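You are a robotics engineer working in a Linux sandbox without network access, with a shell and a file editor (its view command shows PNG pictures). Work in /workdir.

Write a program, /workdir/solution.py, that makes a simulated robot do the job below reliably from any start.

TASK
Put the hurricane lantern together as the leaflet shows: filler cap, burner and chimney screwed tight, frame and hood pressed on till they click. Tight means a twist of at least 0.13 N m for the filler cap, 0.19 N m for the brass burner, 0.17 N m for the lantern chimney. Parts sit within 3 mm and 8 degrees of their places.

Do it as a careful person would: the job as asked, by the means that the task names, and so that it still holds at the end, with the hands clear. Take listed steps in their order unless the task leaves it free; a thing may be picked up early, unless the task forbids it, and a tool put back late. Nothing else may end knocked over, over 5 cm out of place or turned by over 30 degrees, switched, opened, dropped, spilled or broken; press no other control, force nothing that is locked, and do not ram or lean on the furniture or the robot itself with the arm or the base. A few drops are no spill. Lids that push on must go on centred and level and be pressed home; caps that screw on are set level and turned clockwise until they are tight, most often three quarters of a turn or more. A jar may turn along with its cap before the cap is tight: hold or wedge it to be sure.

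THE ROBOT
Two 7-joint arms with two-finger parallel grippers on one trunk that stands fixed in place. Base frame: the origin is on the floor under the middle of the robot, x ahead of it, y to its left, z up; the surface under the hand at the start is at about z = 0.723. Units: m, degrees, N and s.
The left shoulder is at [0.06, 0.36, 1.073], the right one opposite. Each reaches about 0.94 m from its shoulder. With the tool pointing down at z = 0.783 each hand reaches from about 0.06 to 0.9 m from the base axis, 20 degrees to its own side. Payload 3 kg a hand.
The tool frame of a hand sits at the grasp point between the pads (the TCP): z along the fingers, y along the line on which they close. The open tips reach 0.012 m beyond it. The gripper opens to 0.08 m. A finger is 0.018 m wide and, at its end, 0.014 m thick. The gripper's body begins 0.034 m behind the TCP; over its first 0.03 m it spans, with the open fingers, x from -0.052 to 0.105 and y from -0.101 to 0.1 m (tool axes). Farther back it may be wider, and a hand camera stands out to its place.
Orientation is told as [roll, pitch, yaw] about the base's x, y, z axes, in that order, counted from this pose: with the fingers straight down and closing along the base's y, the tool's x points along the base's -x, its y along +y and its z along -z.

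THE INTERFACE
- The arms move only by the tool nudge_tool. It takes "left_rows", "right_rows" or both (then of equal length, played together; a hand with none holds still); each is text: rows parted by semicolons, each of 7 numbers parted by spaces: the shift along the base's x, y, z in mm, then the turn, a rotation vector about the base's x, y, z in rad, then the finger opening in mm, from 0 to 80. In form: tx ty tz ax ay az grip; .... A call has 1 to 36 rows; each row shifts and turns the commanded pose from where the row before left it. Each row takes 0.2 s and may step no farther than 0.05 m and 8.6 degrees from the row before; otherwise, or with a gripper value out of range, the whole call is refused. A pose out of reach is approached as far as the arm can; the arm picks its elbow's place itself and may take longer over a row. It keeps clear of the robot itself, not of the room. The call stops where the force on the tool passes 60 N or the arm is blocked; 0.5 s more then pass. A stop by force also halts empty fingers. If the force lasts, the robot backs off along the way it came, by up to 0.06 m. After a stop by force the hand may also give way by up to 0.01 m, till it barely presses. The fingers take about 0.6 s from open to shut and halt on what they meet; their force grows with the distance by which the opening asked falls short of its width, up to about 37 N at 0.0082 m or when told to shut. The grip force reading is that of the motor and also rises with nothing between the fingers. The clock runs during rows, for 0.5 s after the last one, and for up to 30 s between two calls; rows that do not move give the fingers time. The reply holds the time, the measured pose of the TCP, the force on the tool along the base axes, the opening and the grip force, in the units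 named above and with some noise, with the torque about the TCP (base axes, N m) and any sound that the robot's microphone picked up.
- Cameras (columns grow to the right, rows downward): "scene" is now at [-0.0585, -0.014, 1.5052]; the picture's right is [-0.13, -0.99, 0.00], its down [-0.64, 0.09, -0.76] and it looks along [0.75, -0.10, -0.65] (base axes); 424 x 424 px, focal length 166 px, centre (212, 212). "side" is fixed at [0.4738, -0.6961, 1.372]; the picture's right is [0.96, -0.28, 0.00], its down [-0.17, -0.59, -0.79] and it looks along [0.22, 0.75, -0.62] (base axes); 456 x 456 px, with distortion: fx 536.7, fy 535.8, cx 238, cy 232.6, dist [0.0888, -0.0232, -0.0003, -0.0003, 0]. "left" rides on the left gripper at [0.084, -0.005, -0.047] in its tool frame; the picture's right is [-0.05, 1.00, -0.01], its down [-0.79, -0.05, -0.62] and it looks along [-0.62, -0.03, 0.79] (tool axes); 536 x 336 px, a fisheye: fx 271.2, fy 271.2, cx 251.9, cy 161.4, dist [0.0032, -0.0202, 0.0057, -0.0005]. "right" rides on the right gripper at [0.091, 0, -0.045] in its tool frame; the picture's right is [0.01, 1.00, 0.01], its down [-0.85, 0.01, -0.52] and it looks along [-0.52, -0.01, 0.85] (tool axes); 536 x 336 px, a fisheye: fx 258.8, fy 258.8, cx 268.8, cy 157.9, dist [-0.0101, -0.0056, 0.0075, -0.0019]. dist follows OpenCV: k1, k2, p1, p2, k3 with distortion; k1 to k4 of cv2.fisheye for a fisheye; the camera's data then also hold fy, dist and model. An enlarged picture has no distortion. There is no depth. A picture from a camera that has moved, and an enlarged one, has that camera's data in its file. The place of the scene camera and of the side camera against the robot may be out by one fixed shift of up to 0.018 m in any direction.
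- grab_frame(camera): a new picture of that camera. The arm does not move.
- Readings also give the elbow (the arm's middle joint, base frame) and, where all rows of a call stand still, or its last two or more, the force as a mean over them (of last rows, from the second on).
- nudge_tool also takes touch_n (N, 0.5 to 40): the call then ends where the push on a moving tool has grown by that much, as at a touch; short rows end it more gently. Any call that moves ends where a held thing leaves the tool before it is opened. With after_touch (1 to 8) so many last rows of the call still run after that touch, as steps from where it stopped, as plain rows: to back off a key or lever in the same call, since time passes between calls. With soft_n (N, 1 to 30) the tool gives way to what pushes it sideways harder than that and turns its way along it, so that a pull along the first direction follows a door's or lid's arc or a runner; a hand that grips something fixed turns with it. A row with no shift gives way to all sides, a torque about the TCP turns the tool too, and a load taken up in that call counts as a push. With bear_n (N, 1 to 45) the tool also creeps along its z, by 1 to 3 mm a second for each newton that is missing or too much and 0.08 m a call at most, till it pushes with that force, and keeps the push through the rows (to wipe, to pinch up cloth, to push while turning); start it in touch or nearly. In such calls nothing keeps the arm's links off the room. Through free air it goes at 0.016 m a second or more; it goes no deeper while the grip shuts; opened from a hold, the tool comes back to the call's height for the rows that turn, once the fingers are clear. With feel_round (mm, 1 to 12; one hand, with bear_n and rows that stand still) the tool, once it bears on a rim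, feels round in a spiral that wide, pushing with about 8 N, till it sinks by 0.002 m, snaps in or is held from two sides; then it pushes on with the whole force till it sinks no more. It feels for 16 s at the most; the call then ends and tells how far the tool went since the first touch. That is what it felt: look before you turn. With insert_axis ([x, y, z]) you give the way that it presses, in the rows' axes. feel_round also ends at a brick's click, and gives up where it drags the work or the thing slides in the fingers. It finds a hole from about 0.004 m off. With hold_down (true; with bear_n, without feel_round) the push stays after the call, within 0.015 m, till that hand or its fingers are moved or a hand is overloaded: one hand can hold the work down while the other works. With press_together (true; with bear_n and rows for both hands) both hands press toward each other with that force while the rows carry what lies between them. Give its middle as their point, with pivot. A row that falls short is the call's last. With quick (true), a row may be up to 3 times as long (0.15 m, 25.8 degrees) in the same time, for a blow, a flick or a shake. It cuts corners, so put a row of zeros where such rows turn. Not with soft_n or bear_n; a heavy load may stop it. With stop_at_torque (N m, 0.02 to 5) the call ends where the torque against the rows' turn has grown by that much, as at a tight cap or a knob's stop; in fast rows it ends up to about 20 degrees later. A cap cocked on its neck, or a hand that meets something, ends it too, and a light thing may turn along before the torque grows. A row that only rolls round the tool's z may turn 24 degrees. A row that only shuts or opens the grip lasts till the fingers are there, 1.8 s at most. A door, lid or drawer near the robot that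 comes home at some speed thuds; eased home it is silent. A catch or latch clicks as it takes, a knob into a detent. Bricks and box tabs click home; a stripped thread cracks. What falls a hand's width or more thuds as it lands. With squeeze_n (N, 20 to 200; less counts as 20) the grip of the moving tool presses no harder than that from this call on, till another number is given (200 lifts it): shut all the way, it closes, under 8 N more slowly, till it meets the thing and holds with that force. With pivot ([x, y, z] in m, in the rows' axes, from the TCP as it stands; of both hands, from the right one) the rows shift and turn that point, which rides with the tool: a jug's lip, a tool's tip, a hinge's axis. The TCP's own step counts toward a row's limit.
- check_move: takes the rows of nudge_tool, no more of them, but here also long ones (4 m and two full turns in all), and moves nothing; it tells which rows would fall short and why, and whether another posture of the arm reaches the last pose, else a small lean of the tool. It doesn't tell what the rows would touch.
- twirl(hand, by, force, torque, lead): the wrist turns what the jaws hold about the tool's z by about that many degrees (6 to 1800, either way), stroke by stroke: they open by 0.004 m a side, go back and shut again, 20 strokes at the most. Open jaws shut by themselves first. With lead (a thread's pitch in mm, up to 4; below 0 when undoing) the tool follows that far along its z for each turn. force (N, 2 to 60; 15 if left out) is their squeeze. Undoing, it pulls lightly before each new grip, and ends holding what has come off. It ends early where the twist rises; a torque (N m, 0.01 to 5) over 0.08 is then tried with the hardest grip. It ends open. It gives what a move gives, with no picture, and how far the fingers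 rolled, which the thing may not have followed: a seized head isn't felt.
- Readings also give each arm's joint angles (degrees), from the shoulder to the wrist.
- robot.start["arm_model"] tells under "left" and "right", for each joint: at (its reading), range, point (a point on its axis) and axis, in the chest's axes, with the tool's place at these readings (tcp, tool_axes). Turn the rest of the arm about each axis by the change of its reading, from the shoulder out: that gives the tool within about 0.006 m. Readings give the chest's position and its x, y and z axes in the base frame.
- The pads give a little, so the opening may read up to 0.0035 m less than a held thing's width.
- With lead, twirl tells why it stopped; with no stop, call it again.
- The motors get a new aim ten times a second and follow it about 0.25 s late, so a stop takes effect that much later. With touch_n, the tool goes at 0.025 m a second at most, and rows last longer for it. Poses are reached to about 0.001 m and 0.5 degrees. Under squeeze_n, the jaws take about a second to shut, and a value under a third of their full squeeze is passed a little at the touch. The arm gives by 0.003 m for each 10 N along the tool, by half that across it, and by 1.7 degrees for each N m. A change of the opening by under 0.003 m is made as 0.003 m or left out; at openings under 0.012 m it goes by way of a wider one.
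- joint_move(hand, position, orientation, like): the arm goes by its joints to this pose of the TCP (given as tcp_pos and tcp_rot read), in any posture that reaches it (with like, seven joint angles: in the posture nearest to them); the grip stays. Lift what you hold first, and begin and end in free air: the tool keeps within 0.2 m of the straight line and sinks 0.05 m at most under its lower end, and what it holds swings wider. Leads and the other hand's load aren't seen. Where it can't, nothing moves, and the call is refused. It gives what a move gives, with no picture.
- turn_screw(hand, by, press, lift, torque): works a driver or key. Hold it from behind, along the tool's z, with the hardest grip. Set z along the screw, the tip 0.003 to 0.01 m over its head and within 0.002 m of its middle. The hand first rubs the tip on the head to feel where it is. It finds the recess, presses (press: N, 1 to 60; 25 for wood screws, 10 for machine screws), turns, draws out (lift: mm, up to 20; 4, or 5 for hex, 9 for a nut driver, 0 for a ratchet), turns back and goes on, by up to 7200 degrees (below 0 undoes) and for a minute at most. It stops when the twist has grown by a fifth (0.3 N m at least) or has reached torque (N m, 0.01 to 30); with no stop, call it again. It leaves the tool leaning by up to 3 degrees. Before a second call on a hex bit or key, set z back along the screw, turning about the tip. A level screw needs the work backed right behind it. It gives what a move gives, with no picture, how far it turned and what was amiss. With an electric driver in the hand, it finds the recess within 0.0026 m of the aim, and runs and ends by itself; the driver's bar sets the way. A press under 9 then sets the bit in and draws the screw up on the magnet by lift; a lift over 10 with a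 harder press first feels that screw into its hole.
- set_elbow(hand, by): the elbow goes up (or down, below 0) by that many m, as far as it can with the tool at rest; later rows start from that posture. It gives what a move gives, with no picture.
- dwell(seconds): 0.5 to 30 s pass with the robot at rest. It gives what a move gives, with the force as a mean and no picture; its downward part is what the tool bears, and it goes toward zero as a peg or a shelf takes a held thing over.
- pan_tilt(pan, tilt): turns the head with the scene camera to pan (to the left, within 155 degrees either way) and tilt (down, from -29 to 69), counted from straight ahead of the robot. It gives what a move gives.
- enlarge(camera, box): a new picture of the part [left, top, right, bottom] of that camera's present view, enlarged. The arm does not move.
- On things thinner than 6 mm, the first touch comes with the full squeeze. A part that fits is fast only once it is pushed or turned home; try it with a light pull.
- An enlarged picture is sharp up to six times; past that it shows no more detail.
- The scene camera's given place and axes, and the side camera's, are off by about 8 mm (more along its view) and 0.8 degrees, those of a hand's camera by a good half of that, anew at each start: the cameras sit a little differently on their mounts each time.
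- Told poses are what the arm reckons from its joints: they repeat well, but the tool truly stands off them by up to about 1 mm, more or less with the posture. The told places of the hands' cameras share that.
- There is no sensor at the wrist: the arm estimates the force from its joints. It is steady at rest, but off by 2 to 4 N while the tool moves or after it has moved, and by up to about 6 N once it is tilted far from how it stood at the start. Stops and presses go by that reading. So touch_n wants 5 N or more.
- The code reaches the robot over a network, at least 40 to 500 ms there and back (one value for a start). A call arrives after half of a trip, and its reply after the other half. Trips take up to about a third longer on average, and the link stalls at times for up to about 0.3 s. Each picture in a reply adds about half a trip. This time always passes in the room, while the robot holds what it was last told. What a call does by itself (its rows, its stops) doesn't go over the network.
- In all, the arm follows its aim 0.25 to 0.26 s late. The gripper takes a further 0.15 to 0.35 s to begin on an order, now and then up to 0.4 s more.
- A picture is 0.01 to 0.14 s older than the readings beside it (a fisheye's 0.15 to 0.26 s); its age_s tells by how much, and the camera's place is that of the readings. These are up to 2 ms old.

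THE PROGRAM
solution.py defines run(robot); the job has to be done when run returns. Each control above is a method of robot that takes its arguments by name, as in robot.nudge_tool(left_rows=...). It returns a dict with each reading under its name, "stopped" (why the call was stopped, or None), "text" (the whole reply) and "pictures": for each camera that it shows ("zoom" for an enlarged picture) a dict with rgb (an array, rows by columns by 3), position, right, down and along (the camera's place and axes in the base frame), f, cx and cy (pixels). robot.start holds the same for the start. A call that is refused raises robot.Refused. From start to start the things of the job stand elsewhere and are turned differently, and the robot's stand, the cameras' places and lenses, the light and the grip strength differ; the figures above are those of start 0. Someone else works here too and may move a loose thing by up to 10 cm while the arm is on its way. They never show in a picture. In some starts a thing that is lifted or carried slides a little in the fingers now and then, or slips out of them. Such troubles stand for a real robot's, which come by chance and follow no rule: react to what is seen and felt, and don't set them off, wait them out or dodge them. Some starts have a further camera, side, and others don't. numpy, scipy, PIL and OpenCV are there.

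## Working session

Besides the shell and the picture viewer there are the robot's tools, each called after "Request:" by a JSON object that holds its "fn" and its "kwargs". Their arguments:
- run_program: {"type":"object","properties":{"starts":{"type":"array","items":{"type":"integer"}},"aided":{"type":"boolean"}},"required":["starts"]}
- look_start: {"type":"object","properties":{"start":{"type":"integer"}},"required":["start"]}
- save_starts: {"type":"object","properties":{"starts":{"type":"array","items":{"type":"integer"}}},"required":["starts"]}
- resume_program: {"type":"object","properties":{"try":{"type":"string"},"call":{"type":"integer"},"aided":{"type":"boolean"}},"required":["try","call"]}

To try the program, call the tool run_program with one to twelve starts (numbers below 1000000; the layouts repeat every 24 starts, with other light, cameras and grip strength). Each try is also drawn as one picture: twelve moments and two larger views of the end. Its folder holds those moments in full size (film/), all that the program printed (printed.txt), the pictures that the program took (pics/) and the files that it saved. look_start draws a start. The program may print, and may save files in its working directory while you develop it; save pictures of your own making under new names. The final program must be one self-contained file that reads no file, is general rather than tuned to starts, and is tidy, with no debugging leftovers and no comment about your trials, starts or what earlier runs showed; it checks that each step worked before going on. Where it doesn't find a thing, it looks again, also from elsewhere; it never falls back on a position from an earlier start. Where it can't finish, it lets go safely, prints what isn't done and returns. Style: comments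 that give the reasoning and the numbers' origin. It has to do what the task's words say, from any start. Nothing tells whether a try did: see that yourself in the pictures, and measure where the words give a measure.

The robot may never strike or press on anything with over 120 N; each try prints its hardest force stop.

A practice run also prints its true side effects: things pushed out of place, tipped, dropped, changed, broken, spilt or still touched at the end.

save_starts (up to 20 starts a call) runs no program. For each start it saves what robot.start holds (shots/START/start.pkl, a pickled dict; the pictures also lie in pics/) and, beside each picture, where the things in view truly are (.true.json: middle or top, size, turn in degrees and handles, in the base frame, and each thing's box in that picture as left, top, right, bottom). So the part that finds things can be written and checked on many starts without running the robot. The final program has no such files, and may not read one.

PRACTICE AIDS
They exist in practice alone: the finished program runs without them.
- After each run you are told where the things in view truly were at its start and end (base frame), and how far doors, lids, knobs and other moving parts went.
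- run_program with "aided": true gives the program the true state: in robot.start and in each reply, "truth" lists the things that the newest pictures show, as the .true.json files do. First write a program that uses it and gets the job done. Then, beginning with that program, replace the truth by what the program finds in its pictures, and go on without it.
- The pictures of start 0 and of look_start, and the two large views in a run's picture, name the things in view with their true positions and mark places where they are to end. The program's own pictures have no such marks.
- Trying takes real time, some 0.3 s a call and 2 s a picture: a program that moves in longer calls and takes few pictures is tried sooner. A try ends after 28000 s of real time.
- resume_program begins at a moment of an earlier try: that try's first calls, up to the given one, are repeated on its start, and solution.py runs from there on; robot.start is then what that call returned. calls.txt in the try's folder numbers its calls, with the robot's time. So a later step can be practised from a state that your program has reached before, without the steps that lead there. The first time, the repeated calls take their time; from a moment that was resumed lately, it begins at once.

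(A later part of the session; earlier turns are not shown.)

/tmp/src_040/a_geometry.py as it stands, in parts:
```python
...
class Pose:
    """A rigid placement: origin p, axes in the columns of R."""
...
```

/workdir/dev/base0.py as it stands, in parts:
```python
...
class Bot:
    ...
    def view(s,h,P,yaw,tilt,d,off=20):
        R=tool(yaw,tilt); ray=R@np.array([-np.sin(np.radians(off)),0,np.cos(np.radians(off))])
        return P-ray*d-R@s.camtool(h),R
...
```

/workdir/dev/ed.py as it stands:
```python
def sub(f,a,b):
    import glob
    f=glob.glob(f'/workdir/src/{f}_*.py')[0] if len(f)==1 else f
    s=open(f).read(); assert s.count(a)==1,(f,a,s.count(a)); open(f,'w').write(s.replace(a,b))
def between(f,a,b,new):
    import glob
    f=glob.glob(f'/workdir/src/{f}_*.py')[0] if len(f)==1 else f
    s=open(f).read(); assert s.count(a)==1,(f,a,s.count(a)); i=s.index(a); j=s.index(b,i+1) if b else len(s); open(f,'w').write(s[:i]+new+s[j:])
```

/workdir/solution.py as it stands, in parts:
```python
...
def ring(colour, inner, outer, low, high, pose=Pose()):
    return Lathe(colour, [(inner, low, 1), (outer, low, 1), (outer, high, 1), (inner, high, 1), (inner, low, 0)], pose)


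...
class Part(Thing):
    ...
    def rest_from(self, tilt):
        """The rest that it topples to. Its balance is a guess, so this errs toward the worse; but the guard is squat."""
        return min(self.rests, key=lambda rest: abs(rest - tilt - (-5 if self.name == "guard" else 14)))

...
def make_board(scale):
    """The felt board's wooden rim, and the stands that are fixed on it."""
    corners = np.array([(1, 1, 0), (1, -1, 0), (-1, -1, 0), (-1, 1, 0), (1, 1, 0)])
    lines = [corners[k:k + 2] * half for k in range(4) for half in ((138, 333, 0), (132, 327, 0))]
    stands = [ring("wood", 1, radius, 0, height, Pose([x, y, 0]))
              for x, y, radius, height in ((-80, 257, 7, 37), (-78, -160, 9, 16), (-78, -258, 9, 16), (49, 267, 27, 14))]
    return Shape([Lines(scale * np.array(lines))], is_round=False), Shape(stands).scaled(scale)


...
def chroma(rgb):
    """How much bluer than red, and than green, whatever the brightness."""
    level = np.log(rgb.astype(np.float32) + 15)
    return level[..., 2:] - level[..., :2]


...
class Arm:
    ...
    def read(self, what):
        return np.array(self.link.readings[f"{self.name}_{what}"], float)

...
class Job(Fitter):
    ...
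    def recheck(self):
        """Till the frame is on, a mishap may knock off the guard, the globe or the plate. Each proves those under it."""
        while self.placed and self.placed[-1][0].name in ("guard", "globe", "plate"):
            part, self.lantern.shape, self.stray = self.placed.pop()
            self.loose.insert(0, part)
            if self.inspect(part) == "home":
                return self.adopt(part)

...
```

```bash
cd /workdir; cat src/a_geometry.py; sed -n '200,$p' src/d_vision.py; awk 'length>120{print FILENAME": "FNR}' src/*.py
```

```text
import collections
import contextlib
import copy
import functools
import itertools
import re

import cv2
import numpy as np
from scipy.spatial import cKDTree
from scipy.spatial.transform import Rotation

# --------------------------------------------------------------------------------------
# Geometry. Lengths are in mm and angles in degrees, except where the robot is called.
# --------------------------------------------------------------------------------------

X, Y, Z = np.eye(3)
DOWN = np.diag([-1.0, 1.0, -1.0])  # the tool's axes at roll = pitch = yaw = 0


def unit(v):
    return v / (np.linalg.norm(v, axis=-1, keepdims=True) + 1e-12)


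def rot(vector):
    return Rotation.from_rotvec(vector).as_matrix()


def rotvec(matrix):
    return Rotation.from_matrix(matrix).as_rotvec()


def about(axis, angle):
    return rot(np.asarray(axis, float) * np.radians(angle))


def angle_between(a, b):
    return float(np.degrees(np.arctan2(np.linalg.norm(np.cross(a, b)), np.dot(a, b))))


def swing(a, b):
    """The smallest rotation that takes direction a to direction b."""
    axis = np.cross(a, b)
    if np.linalg.norm(axis) < 1e-9:
        axis = np.cross(a, X if abs(unit(a)[0]) < 0.9 else Y)
    return about(unit(axis), angle_between(a, b))


def heading(v):
    return float(np.degrees(np.arctan2(v[1], v[0])))


def wrap(angle):
    return (angle + 180.0) % 360.0 - 180.0


def tool_axes(yaw, lean=0.0):
    """Fingers down, then leaned about their closing line away from the hand's camera."""
    return about(Z, yaw) @ about(Y, -lean) @ DOWN


class Pose:
    """A rigid placement: origin p, axes in the columns of R."""

    def __init__(self, p=(0, 0, 0), R=np.eye(3)):
        self.p = np.array(p, float)
        self.R = np.array(R, float)

    def __matmul__(self, other):
        return Pose(self.p + self.R @ other.p, self.R @ other.R)

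    def __call__(self, points):
        return np.asarray(points) @ self.R.T + self.p

    def local(self, points):
        return (np.asarray(points) - self.p) @ self.R

    def inverse(self):
        return Pose(-self.p @ self.R, self.R.T)

    def moved(self, shift):
        return Pose(self.p + shift, self.R)

    def turned(self, R, centre):
        return Pose(centre + R @ (self.p - centre), R @ self.R)

    def toward(self, other, share):
        return Pose(self.p + share * (other.p - self.p),
                    rot(share * rotvec(other.R @ self.R.T)) @ self.R)

    def gap(self, other):
        """Distance and angle to another pose."""
        return (float(np.linalg.norm(other.p - self.p)),
                float(np.degrees(np.linalg.norm(rotvec(other.R @ self.R.T)))))

    @property
    def axis(self):
        return self.R[:, 2]

    @property
    def tilt(self):
        return angle_between(self.axis, Z)


def fit(shape, views, guess, blurs=NARROW, shift=10.0, tilt=10.0,
        scale_spread=FIXED ** 2, mount=None, anchors=()):
    """Pulls the shape's edges onto those of the pictures, ever more choosily (blurs, in mm).
    shift, tilt and scale_spread tell how far the first guess may be off. With a mount, that
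    camera's seat is solved for too, helped by anchors: (view, shape, known pose)."""
    pose, scale = guess, 1.0
    # The mount's spreads are the stated ones for a hand camera: 4 to 5 mm and 0.45 degrees.
    spread = np.r_[np.ones(3) * shift, np.radians([tilt, tilt, FIXED if shape.is_round else 20.0]),
                   scale_spread, np.array([3, 3, 5, 8, 8, 8]) * (1.0 if mount else FIXED)]
    for blur in blurs:
        matches = [Match(view, shape, pose, scale, 2.5 * blur) for view in views]
        matches = [match for match in matches if len(match.points)]
        if not matches:
            return Fit(pose, scale, np.zeros(1))
        fixed = [(Match(*anchor, 1.0, 2.5 * blur), anchor[2], 1.0) for anchor in anchors]
        for _ in range(5):
            middle = pose(scale * shape.middle)
            drift = np.r_[middle - guess(shape.middle), rotvec(guess.R.T @ pose.R),
                          scale - 1, mount.error if mount else np.zeros(6)]
            normal, right = np.diag(spread ** -2.0), -drift / spread ** 2
            for match, place, size in [(match, pose, scale) for match in matches] + fixed:
                view, camera = match.view, match.view.camera
                miss, weight, _ = match.misses(place, size, blur)
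                arm = match.points - shape.middle
                q = camera.local(place(size * match.points))
                by_q = view.f / q[:, 2:] * np.c_[match.normals, -(match.normals * q[:, :2]).sum(1) / q[:, 2]]
                by_world = by_q @ camera.R.T * (place is pose)
                by_own = by_world @ pose.R
                by_mount = np.c_[-by_q, np.cross(by_q, q) / 1000] * (view.mount is mount)
                slopes = np.c_[by_world, scale * np.cross(arm, by_own), (arm * by_own).sum(1), by_mount]
                # Neighbouring points err together, so each counts as good to 2 blurs + 0.5 mm only.
                weight = weight / ((2 * blur + 0.5) * match.zoom) ** 2
                normal += slopes.T @ (slopes * weight[:, None])
                right -= slopes.T @ (weight * miss)
            step = 1.5 * np.linalg.solve(normal, right)  # soft matches understate the miss
            scale += step[6]
            R = pose.R @ rot(step[3:6])
            pose = Pose(middle + step[:3] - R @ (scale * shape.middle), R)
            if mount:
                mount.error = mount.error + step[7:]
    return Fit(pose, scale, np.concatenate([match.misses(pose, scale, max(blur, 0.4))[2] for match in matches]))


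def likeness(shape, views, pose):
    """A stricter support, to tell a shape from a chance match. Clutter bears out the shape's edges just as
    well a few mm aside, and any straight edge bears out those of one direction."""
    matches = [match for view in views for match in [Match(view, shape, pose, 1.0, 7)] if len(match.points)]
    if not matches:
        return 0.0
    on, *off = (np.concatenate([match.misses(pose, 1.0, 0.5, aside)[2] for match in matches])
                for aside in (0, -6, -4.5, 4.5, 6))
    gain = on - 0.8 * np.mean(off, 0)
    weights = (np.vstack([match.normals for match in matches]) @ unit([(1, 0), (1, 1), (0, 1), (-1, 1)]).T) ** 4
    worst = np.min(gain @ weights / (weights.sum(0) + 80))  # a single view proves little
    return np.sqrt(max(gain.mean(), 0) * max(worst, 0))


def likeliest(shape, views, guesses, blur=1.5):
    """The guess with the most edge points near edges of the pictures, beyond the 0.3 that chance gives."""
    def evidence(pose):
        matches = [Match(view, shape, pose, 1.0, 2 * blur) for view in views]
        return sum((match.misses(pose, 1.0, blur)[2] - 0.3).sum() for match in matches if len(match.points))
    return max(guesses, key=evidence)


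def orientations(shape, tilts):
    """All ways round at these tilts, with steps of about 12 mm at the shape's ends."""
    turns = []
    for tilt in tilts:
        sweep = shape.extent * (abs(np.sin(np.radians(tilt))) if shape.is_round else 1)
        count = int(np.clip(2 * np.pi * sweep / 12, 14, 30)) if sweep > 1 else 1
        turns += [about(Z, 360 * k / count) @ about(X, tilt) for k in range(count)]
    return turns


def grid(xs, ys, zs):
    return np.stack(np.meshgrid(xs, ys, zs, indexing="ij"), -1).reshape(-1, 3).astype(float)


def search(shape, views, floor, turns, slack=2.5, count=6, relief=None, colour=None):
    """Rests the shape on every point of the floor, or on the relief there, in every turn, and returns the
    likeliest poses. Its outline is worked out once for each patch of 90 mm, and only where its colour shows."""
    layer = DIRECTIONS + COLOURS.index(colour or shape.colour)
    patches = np.unique(floor[:, :2] // 90 @ [1, 1000], return_inverse=True)[1]
    found = []
    for patch in np.unique(patches):
        ground = floor[patches == patch]
        probes = ground[::23, None] + shape.swatch
        seeing = [view for view in views if view.shows(probes).mean() > 0.1]
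        if sum(view.tally(ground, shape.swatch, layer, slack)[0].max() for view in seeing) < 3:
            continue
        for R in turns:
            spots = ground + shape.rest(R)
            if relief:  # which is a little too full, so a lower place is tried as well
                lifts = relief.depths(spots[:, None] + shape.cloud[::len(shape.cloud) // 150] @ R.T)[0].max(1)
                spots = np.vstack([spots + np.outer(lifts - lower, Z) for lower in (0, 5)])
            hits, tried = sum(view.tally(spots, shape.swatch @ R.T, layer, slack) for view in seeing)
            colour = hits / (tried + 1)
            spots, colour = spots[colour > 0.55], colour[colour > 0.55]
            if len(spots):
                hits, tried = sum(view.tally_edges(shape, spots, R, slack) for view in seeing)
                score = colour * hits / (tried + 30)  # a few edge points prove little
                found.append((score.max(), Pose(spots[score.argmax()], R)))
    best = []
    for _, pose in sorted(found, key=lambda entry: -entry[0]):
        rivals = sum(np.linalg.norm(other(shape.middle) - pose(shape.middle)) < shape.extent for other in best)
        if rivals < min(3, len(turns)) and len(best) < count:
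            best.append(pose)
    return best
src/c_parts.py: 146
src/c_parts.py: 191
src/f_bench.py: 234
src/h_job.py: 156
```

```bash
cd /workdir; cat src/e_arms.py
```

```text
# --------------------------------------------------------------------------------------
# The arms: their reach, their bulk, their moves and their cameras.
# --------------------------------------------------------------------------------------

class Trouble(Exception):
    """A step did not go as planned."""


class Box:
    def __init__(self, pose, low, high):
        self.pose, self.low, self.high = pose, np.minimum(low, high), np.maximum(low, high)

    def hides(self, points, eye, margin=1.5):
        p = self.pose.local(points)
        ray = self.pose.local(eye) - p + 1e-9
        a, b = (self.low - margin - p) / ray, (self.high + margin - p) / ray
        return np.maximum(np.minimum(a, b).max(-1), 0) < np.minimum(np.maximum(a, b).min(-1), 1)


# Corners in tool axes, from the data sheet and from pictures that one hand took of the other.
# A finger's y counts from its pad's face.
FINGER = [((-9, 0, -8), (9, 14.5, 12)), ((-10, 5, -17), (10, 21, -8)), ((-10.5, 7, -36), (10.5, 26, -17))]
PALM = [((-21, -102, -105), (21, 102, -34)), ((-53, -18, -90), (0, 18, -45)),
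        ((-46, -46, -270), (46, 46, -100)), ((-75, 0, -155), (0, 75, -105))]
CAMERA = [((72, -22, -92), (116, 22, -47)), ((20, -8, -105), (80, 8, -65))]
# Balls that cover the forearm, which passes the wrist on one side: how far behind it, how far aside, radius.
FOREARM = [(0, 0, 65), (0, 80, 60), (80, 75, 60), (160, 45, 65), (240, 5, 70)]
FULL_STRETCH = 717.0  # shoulder to wrist; the links add up to 719


def finger_corners(opening):
    return [[(x, side * (y + opening / 2), z) for x, y, z in corners] for corners in FINGER for side in (1, -1)]


def hand_points(opening):
    """Points all over the hand, closer on the fingers."""
    points = []
    for boxes, spacing in ((finger_corners(opening), 4), (PALM + CAMERA, 12)):
        for low, high in boxes:
            block = grid(*(np.linspace(a, b, 2 + int(abs(b - a) / spacing)) for a, b in zip(low, high)))
            points.append(block[((block == low) | (block == high)).any(1)])
    return np.vstack(points)


def finger_outline(opening):
    """The straight edges of the fingers that their own hand's camera sees, measured in its pictures."""
    lines = opening / 2 * Y + np.array([
        [(8.8, 9.7, -4.9), (8.8, 9.6, 10.35)], [(8.8, 1.5, 10.35), (8.8, 14.5, 10.35)],
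        [(8.8, 8.7, -4.9), (-8.8, 8.7, -5.1)], [(-8.8, 1.5, -5.1), (-8.8, 8.7, -5.1)],
        [(8.8, 1.5, -4.9), (8.8, 8.7, -4.9)], [(-8.8, 7.8, -5.1), (-10, 16.9, -21)],
        [(8.8, 14.5, 10.35), (8.8, 14.7, -4.9)], [(8.8, 15.8, -4.9), (10.4, 26.75, -24)]])
    return Shape([Lines(lines), Lines(lines * [1, -1, 1])])


class Link:
    """The line to the robot, with its newest readings and the clicks heard so far."""

    def __init__(self, robot):
        self.robot, self.readings, self.clicks = robot, robot.start, 0

    def call(self, name, **arguments):
        try:
            reply = getattr(self.robot, name)(**arguments)
        except self.robot.Refused as refusal:
            raise Trouble(f"{name} was refused: {refusal}")
        if "left_tcp_pos" in reply:
            self.readings = reply
        self.clicks += bool(re.search("heard:.*(snap|click)", reply["text"]))
        return reply


class Arm:
    def __init__(self, link, name):
        self.link, self.name = link, name
        self.side = 1 if name == "left" else -1
        self.opening = 80.0
        start = link.robot.start
        chest = Pose(1000 * np.array(start["chest position"]), np.array(start["chest axes"]).T)
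        model = start["arm_model"][name]
        self.zero = np.radians(model["at"])
        self.low, self.high = np.radians(model["range"]).T
        self.pivots = chest(1000 * np.array(model["point"]))
        self.axes = unit(np.array(model["axis"])) @ chest.R.T
        self.zero_tool = chest @ Pose(1000 * np.array(model["tcp"]), np.array(model["tool_axes"]).T)
        self.shoulder = self.pivots[0]
        picture = start["pictures"][name]
        self.lens = picture["f"], np.array([picture["cx"], picture["cy"]]), picture["rgb"].shape[1::-1]
        self.camera_seat = self.pose.inverse() @ camera_pose(picture)
        self.mount = Mount()
        self.aim = self.pose  # rows count from this commanded pose; the tool hunts round it by 0.5 mm

    # ---- readings

    def read(self, what):
        return np.array(self.link.readings[f"{self.name}_{what}"], float)

    @property
    def pose(self):
        turn = Rotation.from_euler("xyz", self.read("tcp_rot"), degrees=True).as_matrix()
        return Pose(1000 * self.read("tcp_pos"), turn @ DOWN)

    @property
    def width(self):
        return 1000 * float(self.read("gripper_width"))

    @property
    def force(self):
        return self.read("wrist_force")

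    @property
    def twist(self):
        return self.read("wrist_torque")[2]

    def rolled(self, start):
        return heading(start.R.T @ self.aim.R[:, 0])

    def bearing(self, point):
        return heading(point - self.shoulder)

    def distance(self, points):
        return np.linalg.norm((points - self.shoulder)[..., :2], axis=-1)

    # ---- reach

    def chain(self, joints):
        """Tool pose and joint axes for many postures at once."""
        R, p = np.eye(3)[None].repeat(len(joints), 0), np.zeros((len(joints), 3))
        axes, pivots = [], []
        for axis, pivot, turn in zip(self.axes, self.pivots, (joints - self.zero).T):
            axes.append(R @ axis)
            pivots.append(R @ pivot + p)
            R = R @ rot(turn[:, None] * axis)
            p = pivots[-1] - R @ pivot
        return R @ self.zero_tool.p + p, R @ self.zero_tool.R, np.stack(axes, 1), np.stack(pivots, 1)

    def solve(self, poses):
        """Postures for tool poses, and the slack of each: how many mm the arm could still stretch,
        less if a joint is near its stop (1 mm a degree). Below 0 the pose is out of reach."""
        p, R = np.array([pose.p for pose in poses]), np.array([pose.R for pose in poses])
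        usual = np.radians([0, 35, 0, 95, 0, 50, 0])  # elbow up, hand down over the table
        joints = usual[None].repeat(len(p), 0)
        joints[:, 0] = np.arctan2(*(p - self.shoulder)[:, 1::-1].T) * self.axes[0, 2]
        _, now, axes, _ = self.chain(joints)
        own = now.transpose(0, 2, 1) @ R
        roll = np.arctan2(own[:, 1, 0] - own[:, 0, 1], own[:, 0, 0] + own[:, 1, 1])
        middle = (self.low[6] + self.high[6]) / 2
        roll *= np.sign((axes[:, 6] * now[:, :, 2]).sum(1))
        joints[:, 6] = middle + np.radians(wrap(np.degrees(roll - middle)))
        for _ in range(25):
            at, now, axes, pivots = self.chain(joints)
            miss = np.c_[(p - at) / 300, rotvec(R @ now.transpose(0, 2, 1))]
            slopes = np.concatenate([np.cross(axes, at[:, None] - pivots) / 300, axes], 2)
            normal = slopes.transpose(0, 2, 1) @ slopes + 0.002 * np.eye(6)
            step = (slopes @ np.linalg.solve(normal, miss[..., None]))[..., 0]
            joints = joints + step / np.maximum(1, np.abs(step).max(1, keepdims=True) / 0.4)
            joints[:, 3] = np.maximum(joints[:, 3], np.radians(30))  # the arm is straight at 27
        stretch = FULL_STRETCH - np.linalg.norm(pivots[:, 4] + p - at - self.shoulder, axis=1)
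        stops = np.degrees(np.minimum(joints - self.low, self.high - joints).min(1)) - 4
        slack = np.minimum(stretch, stops)
        return joints, np.where(np.linalg.norm(miss, axis=1) < 0.01, slack, np.minimum(slack, -1))

    def bulk(self, poses, joints, points):
        """Where the points that ride with the tool are at each pose, and the forearm's underside."""
        _, _, axes, pivots = self.chain(joints)
        wrist, back = pivots[:, 4], -axes[:, 4] * np.sign(self.axes[4] @ (self.pivots[4] - self.pivots[3]))
        dome = unit(grid(range(-3, 4), range(-3, 4), (-3, -1)))
        balls = [(wrist + behind * back - aside * axes[:, 5])[:, None] + radius * dome
                 for behind, aside, radius in FOREARM]
        return np.concatenate([[pose(points) for pose in poses], *balls], 1, dtype=np.float32)

    # ---- moves

    def move(self, *poses, step=5.0, turn=8.0, jaws=None, **options):
        """Goes through the poses with at most step mm and turn degrees a row, comes to rest, and then
        sets the jaws. Tells whether one of the stops that were asked for ended the move."""
        rows, first = [], self.aim
        for pose in poses:
            distance, angle = self.aim.gap(pose)
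            count = max(1, int(np.ceil(max(distance / step, angle / turn))))
            rows += [(*(pose.p - self.aim.p) / count, *rotvec(pose.R @ self.aim.R.T) / count, self.opening)] * count
            self.aim = pose
        rows += [(0, 0, 0, 0, 0, 0, self.opening)] * (2 if poses else 0)
        if jaws is not None:
            self.opening = min(jaws, 80.0)
            rows.append((0, 0, 0, 0, 0, 0, self.opening))
        last, self.aim = self.aim, first
        for start in range(0, len(rows), 36):
            text = ";".join(" ".join(f"{value:.5f}" for value in row) for row in rows[start:start + 36])
            reply = self.link.call("nudge_tool", **{f"{self.name}_rows": text}, **options)
            stopped = reply["stopped"] or "out of reach" in reply["text"] and "it is out of reach"
            if stopped:
                self.aim = self.pose
                if "row's line" in reply["text"]:  # a touch leaves the commanded pose on its line
                    way = last.p - first.p
                    self.aim = first.toward(last, (self.pose.p - first.p) @ way / (way @ way))
                if "asked" in stopped and options.keys() & {"touch_n", "stop_at_torque"}:
                    return True
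                raise Trouble(stopped)
        self.aim = last
        return False

    def shift(self, by, **options):
        return self.move(self.aim.moved(by), **options)

    def roll(self, angle, turn, **options):
        """About the fingers' axis; clockwise, seen from the wrist, for an angle above 0."""
        return self.move(self.aim @ Pose(R=about(Z, angle)), turn=turn, **options)

    def ease(self, **options):
        """Takes all load off the tool."""
        self.move(self.pose, **options)

    def raise_elbow(self):
        """The elbow wanders sideways from move to move, but the plans reckon with it up."""
        planned = self.chain(self.solve([self.pose])[0])[3][0, 3]
        if np.linalg.norm(planned - 1000 * self.read("elbow")) > 40:
            self.link.call("set_elbow", hand=self.name, by=0.2)

    def press(self, push, unloaded, rounds=4):
        """Bears down with this push (N) and with none sideways, or till something gives way.
        unloaded is the force reading in free air.
        Far out, the arm gives by 0.55 mm a newton and, as it does, strays outward by 0.3 of that."""
        outward, level = unit((self.pose.p - self.shoulder) * [1, 1, 0]), self.pose.p[2]
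        for _ in range(rounds):
            force = self.force - unloaded
            if (abs(push - force[2]) < 3 and np.hypot(*force[:2]) < 4) or self.pose.p[2] < level - 1:
                break
            self.shift(0.55 * (force[2] - push) * (Z + 0.3 * outward) + 0.15 * force * [1, 1, 0])

    # ---- pictures

    def look(self, point, radius, at_fingers=False):
        """An enlarged picture of as much of the ball round a point as the camera has in view."""
        q = self.mount.correct(self.pose @ self.camera_seat).local(point)
        f, centre, size = self.lens
        half = np.clip(f * np.arcsin(min(1, radius / np.linalg.norm(q))), size[0] / 12, size[1] / 2)
        middle = centre + f * np.arctan2(np.hypot(q[0], q[1]), q[2]) * unit(q[:2])
        middle = np.clip(middle, half, np.array(size) - half)
        box = [int(value) for value in (*(middle - half), *(middle + half))]
        picture = self.link.call("enlarge", camera=self.name, box=box)["pictures"]["zoom"]
        blockers = [] if at_fingers else finger_corners(self.width) + PALM[:1]
        return View(picture, self.mount, [Box(self.pose, *corners) for corners in blockers])
```

```bash
cd /workdir; cat src/f_bench.py
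```

```text
# --------------------------------------------------------------------------------------
# The bench: what stands where, and how a hand gets about over it.
# --------------------------------------------------------------------------------------

TABLE_Z = 723.0  # as the task tells it, good to 10 mm; the tank's foot then tells it better
# Where the cameras go to look the table over (x, y, height over it), and where to if that was not enough.
SURVEYS = [[(560, 390, 397), (560, 180, 397), (560, -230, 397), (560, -30, 397)],
           [(610, 500, 380), (590, 290, 380), (560, 80, 380), (610, -340, 380), (590, -130, 380)]]
ANY_TURN = range(0, 360, 6)
ODD_TILTS = (20, 45, 70, 110, 135, 160)  # of a part that leans on something


class Relief:
    """The height of everything on the table, in cells of 2 mm: tight, and with room to spare."""
    XS, YS = np.arange(200, 1150, 2), np.arange(-800, 900, 2)

    def __init__(self, board, things, clear=None):
        cells = grid(self.XS, self.YS, [0]).reshape(len(self.XS), -1, 3)
        along, across, _ = np.moveaxis(board.pose.local(cells), -1, 0)
        half = board.shape.cloud.max(0)
        behind, beside = along - half[0], abs(across) - half[1]
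        ground = board.pose.p[2] - BOARD_THICKNESS * ((abs(along) > half[0]) | (beside > 0))
        tops = np.zeros(ground.shape, np.float32)
        for thing in things:
            np.maximum.at(tops, self.cell(thing.cloud), thing.cloud[:, 2])
        # What stands round the board is not charted. Whatever is beside it is taken for 65 mm
        # high, and behind it the leaflet for leaning back; but none of it stands where a part does.
        uncharted = np.maximum(65 * (beside > 20), np.clip(2.2 * (behind - 25), 0, 260))
        prop = 0
        if clear is not None:
            beyond = (cells - clear.pose(2 * clear.shape.middle))[..., :2] @ unit(clear.pose.axis[:2])
            prop = uncharted * clear.propped * (beyond > -1)
            uncharted = uncharted * (np.linalg.norm((cells - clear.middle)[..., :2], axis=-1) > clear.shape.radius + 20)
        disc = cv2.getStructuringElement(cv2.MORPH_ELLIPSE, (13, 13))
        self.tight = np.maximum(ground + prop, cv2.dilate(tops, np.ones((3, 3))))
        self.doubtful = ground + uncharted
        self.roomy = np.maximum(self.doubtful, cv2.dilate(tops, disc) + 6)

    def cell(self, points):
        return tuple(np.clip((points[..., k] - axis[0] + 1) // 2, 0, len(axis) - 1).astype(np.int16)
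                     for k, axis in enumerate((self.XS, self.YS)))

    def depths(self, points):
        """How deep points lie under the tight relief, and under the roomy one."""
        cell = self.cell(points)
        return self.tight[cell] - points[..., 2], self.roomy[cell] - points[..., 2]

    def costs(self, arm, poses, opening):
        """How bad each tool pose is: about 1 for being a little cramped, endless out of reach."""
        joints, slack = arm.solve(poses)
        costs = np.full(len(poses), np.inf)
        good = np.flatnonzero(slack > 4)
        if len(good):
            bulk = arm.bulk([poses[k] for k in good], joints[good], hand_points(opening))
            tight, roomy = self.depths(bulk)
            doubtful = self.doubtful[self.cell(bulk)] - bulk[..., 2]
            costs[good] = (25 * np.clip(tight.max(1), 0, 30) + np.clip(roomy, 0, 8).sum(1) / 100
                           + 10 * ramp(doubtful.max(1), 0, 30) + 3 * ramp(slack[good], 25, 4) ** 2)
        return costs


class Bench:
    def __init__(self, robot):
        self.link = Link(robot)
        self.arms = [Arm(self.link, "left"), Arm(self.link, "right")]
        self.arm = self.arms[0]  # the one at work; the other is parked
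        # The tank with all that has been put on it, and the parts that are still to go on.
        self.lantern, *self.loose = make_parts(1.0)
        self.board = self.stands = None
        self.load = self.hold = None  # the part in the hand, and its pose in the tool's axes
        self.measured_by = None  # the arm that measured the lantern's pose last

    # ---- getting about

    def standing(self, but=None):
        things = [self.lantern, self.stands, *self.loose]
        return [thing for thing in things if thing and thing.pose and thing not in (but, self.load)]

    def relief(self, but=None):
        board = self.board or Thing(make_board(2.0)[0], Pose([650, 0, TABLE_Z + 15]))
        return Relief(board, self.standing(but), but)

    def travel(self, goal, arm=None):
        """Up as far as need be, across and down. The tool turns as it would if the joints went
        straight from one posture to the other, which keeps the wrist off its stops."""
        arm = arm or self.arm
        start = arm.pose
        first, last = arm.solve([start, goal])[0]
        first[6] += 2 * np.pi * round((arm.read("joint angles")[6] - np.degrees(first[6])) / 360)  # at which stop
        count = 2 + int(max(start.gap(goal)[0] / 25, np.degrees(abs(last - first)[4:].max()) / 7))
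        shares = np.linspace(0, 1, count)
        joints = first + shares[:, None] * (last - first)
        path = [Pose(start.toward(goal, share).p, R) for share, R in zip(shares, arm.chain(joints)[1])]
        points = np.vstack([hand_points(opening) for opening in np.linspace(arm.width, arm.opening, 3)])
        if self.load:
            points = np.vstack([points, self.hold(self.load.shape.cloud)])
        depths = self.relief().depths(arm.bulk(path, arm.solve(path)[0], points))[1].max(1)
        heights = np.array([pose.p[2] for pose in path])
        needs = heights + depths + 10
        if self.load:  # kept low for as long as can be, it comes to less harm if it falls
            rises = np.maximum.accumulate(np.r_[heights[0], needs, heights[-1], heights[-1]])[3:] - heights
        else:
            rises = np.maximum(needs[needs > heights].max(initial=0) - heights, 0)
        path = [pose.moved(rise * Z) for pose, rise in zip(path, rises)]
        # Coming down at 60 mm a second, the hand stops short of 120 N on something unforeseen.
        path += [goal.moved(rise * Z) for rise in (36, 24, 12) if rise < rises[-1]]
        arm.move(*path, goal, step=26 if self.load else 40)
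        arm.aim = arm.aim.toward(arm.pose, 0.25)  # in free air, errors of this reckoning fade

    def park(self, arm):
        """Beside the table, out of the other arm's way."""
        pose = Pose([450, 420 * arm.side, TABLE_Z + 290], tool_axes(0))
        if arm.pose.gap(pose)[0] > 20:
            self.travel(pose, arm)

    def use(self, arm):
        for other in self.arms:
            if other is not arm:
                self.park(other)
        self.arm = arm
        arm.raise_elbow()

    def nearer_arm(self, point):
        return min(self.arms, key=lambda arm: arm.distance(point))

    # ---- close looks

    def look_from(self, thing, turn, distance=190, margin=12):
        """A picture of a thing from one side (turn) of the arm's bearing: as steep and as near as
        the arm's reach and the things in the way allow."""
        arm, middle, radius = self.arm, thing.middle, thing.shape.extent + margin
        poses, wishes = [], []
        for more, lean, aside in itertools.product((0, 40, 90, 150), (0, 10, 20, 30, 40), (0, -15, 15, 40)):
            R = tool_axes(arm.bearing(middle) + turn + aside * np.sign(turn), lean)
            ray = R @ about(Y, -28) @ Z  # midway between the picture's upper edge and the fingertips
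            poses.append(Pose(middle - (max(distance, 2.5 * radius) + more) * ray - R @ arm.camera_seat.p, R))
            wishes.append(more / 50 + abs(lean - 5) / 15 + abs(aside) / 15)
        sights = np.linspace(middle, [pose(arm.camera_seat.p) for pose in poses], 60)
        blocked = (self.relief(thing).depths(sights)[0] > 0).any(0)
        costs = self.relief().costs(arm, poses, arm.opening) + wishes + 6 * blocked
        if not np.isfinite(costs.min()):
            raise Trouble("it is too far away to look at")
        self.travel(poses[costs.argmin()])
        return arm.look(middle, radius)

    def look_round(self, thing, margin=12):
        self.arm.opening = 80
        self.arm.raise_elbow()
        return [self.look_from(thing, turn, margin=margin) for turn in (-25, 25)]

    def locate(self, part):
        """Measures a loose part from two sides. If it may have tumbled, how it lies is settled afresh."""
        tumbled = part.handled or part.fallen
        views = [view.past(*self.standing(part)) for view in self.look_round(part, 30 if tumbled else 12)]
        guesses = [part.pose]
        if tumbled:
            steps = np.arange(-25, 26, 2)
            floor = grid(steps, steps, (-1.5, 1.5)) + [*part.middle[:2], part.cloud[:, 2].min()]
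            guesses += search(part.shape, views, floor, orientations(part.shape, {*part.rests, *ODD_TILTS}), slack=2)
            guesses += [part.flipped(guess) for guess in guesses]
        fits = [fit(part.shape, views, guess, blurs=WIDE) for guess in guesses]
        # If it has only been nudged, a fit tends to lean toward it, and does better from there.
        fits.append(fit(part.shape, views, part.pose.moved(fits[0].pose(part.shape.middle) - part.middle), blurs=WIDE))
        found = max(fits, key=lambda found: found.evidence)
        if part.name == "guard" and found.pose.axis @ (Z - 0.3 * X) < 0:  # its ends are alike: the handier is its top
            found.pose = part.flipped(found.pose)
        if found.pose.tilt < 3:
            upright = fit(part.shape, views, Pose(found.pose.p, swing(found.pose.axis, Z) @ found.pose.R), tilt=FIXED)
            found = upright if upright.support > 0.8 * found.support else found
        if found.support < 0.6 * part.clarity:
            part.mistaken.append(part.pose)
            raise Trouble("it is not where it was seen")
        part.pose = levelled(found.pose) if part.shape.is_round else found.pose

    def measure_lantern(self, newest=None):
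        """Measures the lantern from two sides, with the part that has just been put on it in view."""
        lantern = self.lantern
        added = [Thing(newest.shape, lantern.pose @ newest.seat)] if newest else []
        whole = Thing(lantern.shape.joined(newest.shape, newest.seat), lantern.pose) if newest else lantern
        views = self.look_round(whole)
        self.follow_lantern([view.past(*added) for view in views], ANY_TURN)
        self.measured_by = self.arm
        return views

    def follow_lantern(self, views, turns=(), **options):
        found = self.fit_lantern(views, turns, **options)
        if found.support < 0.25:
            raise Trouble("the lantern is not where it was seen")
        self.lantern.pose = found.pose

    def fit_lantern(self, views, turns, **options):
        """If it may have turned by one of these angles: first its axis, then which way round it stands."""
        shape, guess = self.lantern.shape, self.lantern.pose
        if turns:
            axis = fit(shape.core(), views, guess, blurs=(6, 4, 2.5, 1.5), tilt=FIXED, **options).pose
            guess = likeliest(shape, views, [axis @ Pose(R=about(Z, turn)) for turn in turns], blur=2)
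        return fit(shape, views, guess, blurs=WIDE, tilt=FIXED, **options)

    def calibrate(self, arm, first):
        """Finds how a hand's camera truly sits, from its own fingers and from the tank, far and near.
        The first hand also measures the tank's size, which is returned."""
        self.use(arm)
        views, fingers = [], []
        for turn, distance, arm.opening in ((0, 330, 10), (-35, 190, 40), (35, 190, 80)):
            views.append(self.look_from(self.lantern, turn, distance))
            view = arm.look(arm.pose(-8 * Z), arm.width / 2 + 34, at_fingers=True)
            fingers.append((view, finger_outline(arm.width), arm.pose))
        steps = np.arange(-13, 14)
        shifts = grid(steps, steps, 1.3 * steps)
        hits, tried = sum(view.tally_edges(shape, pose.p - shifts @ view.told.R.T, pose.R, 0.6)
                          for view, shape, pose in fingers)
        arm.mount.error = np.r_[shifts[np.argmax(hits / (tried + 60))], 0, 0, 0]
        freedom = {"scale_spread": 0.03} if first else {"shift": 0.3}
        guess = self.fit_lantern(views, ANY_TURN, **freedom).pose if first else self.lantern.pose
        found = fit(self.lantern.shape, views, guess, blurs=(2, 1.2, 1.2, 0.7, 0.7, 0.4, 0.25, 0.25), tilt=FIXED,
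                    mount=arm.mount, anchors=fingers, **freedom)
        if found.support < 0.4:
            raise Trouble("what looked like the tank is something else")
        self.lantern.pose, self.measured_by = found.pose, arm
        return found.scale

    # ---- looking the table over

    def scan(self, viewpoints):
        """Four enlarged pictures from each viewpoint, with the fingers leaned back out of the way."""
        views, R = [], tool_axes(0, -8)
        for x, y, height in viewpoints:
            eye = np.array([x, y, TABLE_Z + height])
            self.use(self.nearer_arm(eye))
            self.arm.opening = 80
            self.travel(Pose(eye - R @ self.arm.camera_seat.p, R))
            views += [self.arm.look(spot, 140) for spot in grid((x + 70, x + 265), (y - 110, y + 110), [TABLE_Z])]
        for arm in self.arms:
            arm.mount.tint = np.median([chroma(view.rgb[::8, ::8]) for view in views if view.mount is arm.mount], (0, 1, 2))
        return views

    def floor(self, step, lift=0.0, zones=("board", "beside")):
        """Points all over these zones of the table. The third is "behind", where the leaflet stands."""
        if not self.board:
            return grid(np.arange(495, 990, step), np.arange(-540, 720, step), [TABLE_Z + BOARD_THICKNESS])
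        points = grid(np.arange(480, 1010, step), np.arange(-540, 720, step), [self.board.pose.p[2] + lift])
        own, half = self.board.pose.local(points)[:, :2], self.board.shape.cloud.max(0)[:2]
        zone = np.select([(abs(own) < half).all(1), own[:, 0] < half[0] + 30], ["board", "beside"], "behind")
        points[zone != "board", 2] -= BOARD_THICKNESS
        return points[np.isin(zone, zones)]

    def find_lantern(self, views):
        core = self.lantern.shape.core()
        poses = search(core, views, self.floor(4), [np.eye(3)], slack=4 if self.board else 7, count=1)
        if not poses:
            raise Trouble("the tank is nowhere to be seen")
        self.lantern.pose = poses[0]

    def set_up(self, viewpoints):
        """Finds the tank, checks both cameras on it, and then finds the board and the parts."""
        views = self.scan(viewpoints)
        self.lantern, *self.loose = make_parts(1.0)
        self.find_lantern(views)
        near, far = sorted(self.arms, key=lambda arm: arm.distance(self.lantern.middle))
        scale, pose = self.calibrate(near, first=True), self.lantern.pose
        self.lantern, *self.loose = make_parts(scale)
        self.lantern.pose = pose
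        self.calibrate(far, first=False)
        for view in views:
            view.clue_maps.clear()

        rim, stands = make_board(scale)
        floor = pose.p + grid(np.arange(-130, 100, 5), np.arange(-200, 200, 5), [0])
        poses = search(rim, views, floor, [about(Z, turn) for turn in np.arange(-15, 16, 1.5)], slack=4, count=1)
        found = fit(rim, views, poses[0], blurs=(3, 2, 1), shift=(10, 10, FIXED), tilt=FIXED) if poses else None
        if not found or found.support < 0.3:
            raise Trouble("the felt board is nowhere to be seen")
        self.board, self.stands = Thing(rim, found.pose), Thing(stands, found.pose)
        self.find_parts(views)

    def survey(self, viewpoints):
        """Looks the table over again, after something has been moved or dropped. Finds the lantern,
        and returns the pictures."""
        views = self.scan(viewpoints)
        self.find_lantern(views)
        self.follow_lantern(showing(views, self.lantern.middle), ANY_TURN)
        self.measured_by = None
        return views

    def find_parts(self, views):
        """The big, plainly seen parts come first, so that their knobs are not taken for small parts.
        A merit is about 0.6 for the true part and under 0.3 for a chance likeness."""
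        views = [view.past(self.lantern) for view in views]
        for view in views:
            view.erase(self.lantern)
            view.erase(Thing(Shape(self.stands.shape.bodies[:3]), self.stands.pose))  # the empty ones
        for part in sorted(self.loose, key=lambda part: (part.name == "globe", -part.shape.extent)):
            pose, merit = None, 0.2
            for likelihood, pictures, guesses in self.guesses(part, views):
                for guess in guesses:
                    seeing = showing(pictures, guess(part.shape.middle))
                    found = fit(part.shape, seeing, guess, blurs=(3, 2, 1.2, 0.7, 0.5), shift=(10, 10, 2)).pose
                    doubts = sum(found.gap(wrong)[0] < part.shape.extent for wrong in part.mistaken)
                    doubts += abs(found.tilt - guess.tilt) / 20
                    worth = likelihood * likeness(part.shape, seeing, found) / part.clarity * 0.7 ** doubts
                    if worth > merit:
                        pose, merit = found, worth
                if merit > 0.34:
                    break
            part.pose = pose
            for view in views if merit > 0.3 else ():
                view.erase(part)

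    def guesses(self, part, views):
        """Poses to try, the likelier ones first, with the pictures to try them in. The frame mostly lies on its
        side and the plate on its stand. Else a part stands, unless it has fallen or leans on something. Behind
        the board, it may well be one of the leaflet's drawings. Out of the hand, it may have fallen on the lantern."""
        step = 4 if part.name == "frame" else 2.5

        def resting(tilts, colour=None, **where):
            turns = orientations(part.shape, tilts)
            return search(part.shape, views, self.floor(step, **where), turns, step, colour=colour)

        if part.pose:
            yield 1.0, views, [part.pose]
        if part.name in ("frame", "plate"):
            yield 1.0, views, resting(part.rests[:1], lift=14 * (part.name == "plate"))
        yield 1.0, views, resting([0])
        yield 1.0 if part.handled else 0.75, views, resting(part.rests, zones=["board"])
        yield 0.7, views, resting(part.rests, zones=["beside"])
        yield 0.85, views, resting(ODD_TILTS)
        yield 0.7, views, resting(part.rests[:1], colour="any")  # the light may falsify it
        yield 0.6, views, resting({0, part.rests[0]}, zones=["behind"])
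        if part.handled:
            self.use(self.nearer_arm(self.lantern.middle))
            views = [view.past(self.lantern) for view in self.look_round(self.lantern, part.shape.extent)]
            for view in views:
                view.erase(self.lantern, faces=False)
            steps = np.arange(-75, 76, step)
            turns = orientations(part.shape, {0, *part.rests, *ODD_TILTS})
            yield 1.0, views, search(part.shape, views, self.lantern.pose.p + grid(steps, steps, [0]), turns, step,
                                     relief=Relief(self.board, [self.lantern]))


def showing(views, point):
    return [view for view in views if view.shows(point[None])[0]]
```

```bash
cd /workdir/dev; cat > /tmp/e.py <<'E'
from ed import *
s=open('/workdir/src/a_geometry.py').read()
open('/workdir/src/a_geometry.py','w').write('''"""Puts the hurricane lantern together in the leaflet's order.

The parts are found by fitting their outlines to the edges in the hand cameras' pictures. The tank is
brought to a spot that both hands reach. Each part is then measured from close by, picked up, measured
again in the fingers, lowered into its seat, screwed tight or pressed home if it is of that kind, and
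checked on the lantern. After a mishap the table is looked over afresh, and a fallen part is righted.
"""

'''+s)
sub('c','''"""The rest that it topples to. Its balance is a guess, so this errs toward the worse; but the guard is squat."""''',
'''"""The rest that it topples to. Its balance is a guess, so this errs toward the worse,
        except for the squat guard."""''')
sub('c','''    stands = [ring("wood", 1, radius, 0, height, Pose([x, y, 0]))
              for x, y, radius, height in ((-80, 257, 7, 37), (-78, -160, 9, 16), (-78, -258, 9, 16), (49, 267, 27, 14))]''',
'''    stands = [ring("wood", 1, radius, 0, height, Pose([x, y, 0])) for x, y, radius, height in (
        (-80, 257, 7, 37), (-78, -160, 9, 16), (-78, -258, 9, 16), (49, 267, 27, 14))]''')
sub('f','''            arm.mount.tint = np.median([chroma(view.rgb[::8, ::8]) for view in views if view.mount is arm.mount], (0, 1, 2))''',
'''            samples = [chroma(view.rgb[::8, ::8]) for view in views if view.mount is arm.mount]
            arm.mount.tint = np.median(samples, (0, 1, 2))''')
sub('h','''"""Till the frame is on, a mishap may knock off the guard, the globe or the plate. Each proves those under it."""''',
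'''"""Till the frame is on, a mishap may knock off the guard, the globe or the plate.
        Each of them that is still home proves those under it."""''')
E
python3 /tmp/e.py 2>&1 || (cp /tmp/e.py e_.py; python3 e_.py; rm e_.py); cd ..; head -12 src/a_geometry.py; awk 'length>120{print FILENAME": "FNR}' src/*.py; cat /tmp/o1; cat > build.sh <<'E'
#!/bin/bash
cd /workdir; python3 - "$@" <<'P'
import glob,sys
open('solution.py','w').write('\n\n\n'.join(open(f).read().strip('\n') for f in sorted(glob.glob('src/[a-y]_*.py'))+sys.argv[1:])+'\n')
P
python3 -m py_compile solution.py
E
./build.sh; wc solution.py; python3 -m pyflakes solution.py 2>&1 | head
```

```text
Traceback (most recent call last):
  File "/tmp/e.py", line 1, in <module>
    from ed import *
ModuleNotFoundError: No module named 'ed'
"""Puts the hurricane lantern together in the leaflet's order.

The parts are found by fitting their outlines to the edges in the hand cameras' pictures. The tank is
brought to a spot that both hands reach. Each part is then measured from close by, picked up, measured
again in the fingers, lowered into its seat, screwed tight or pressed home if it is of that kind, and
checked on the lantern. After a mishap the table is looked over afresh, and a fallen part is righted.
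"""

import collections
import contextlib
import copy
import functools
40:100 19s | 40:101 21s | 40:102 26s | 40:103 18s | 40:104 18s | 40:105 19s | 40:106 19s | 40:107 19s | 40:108 20s | 40:109 34s |   1991  12882 103914 solution.py
python3.13: No module named pyflakes
```

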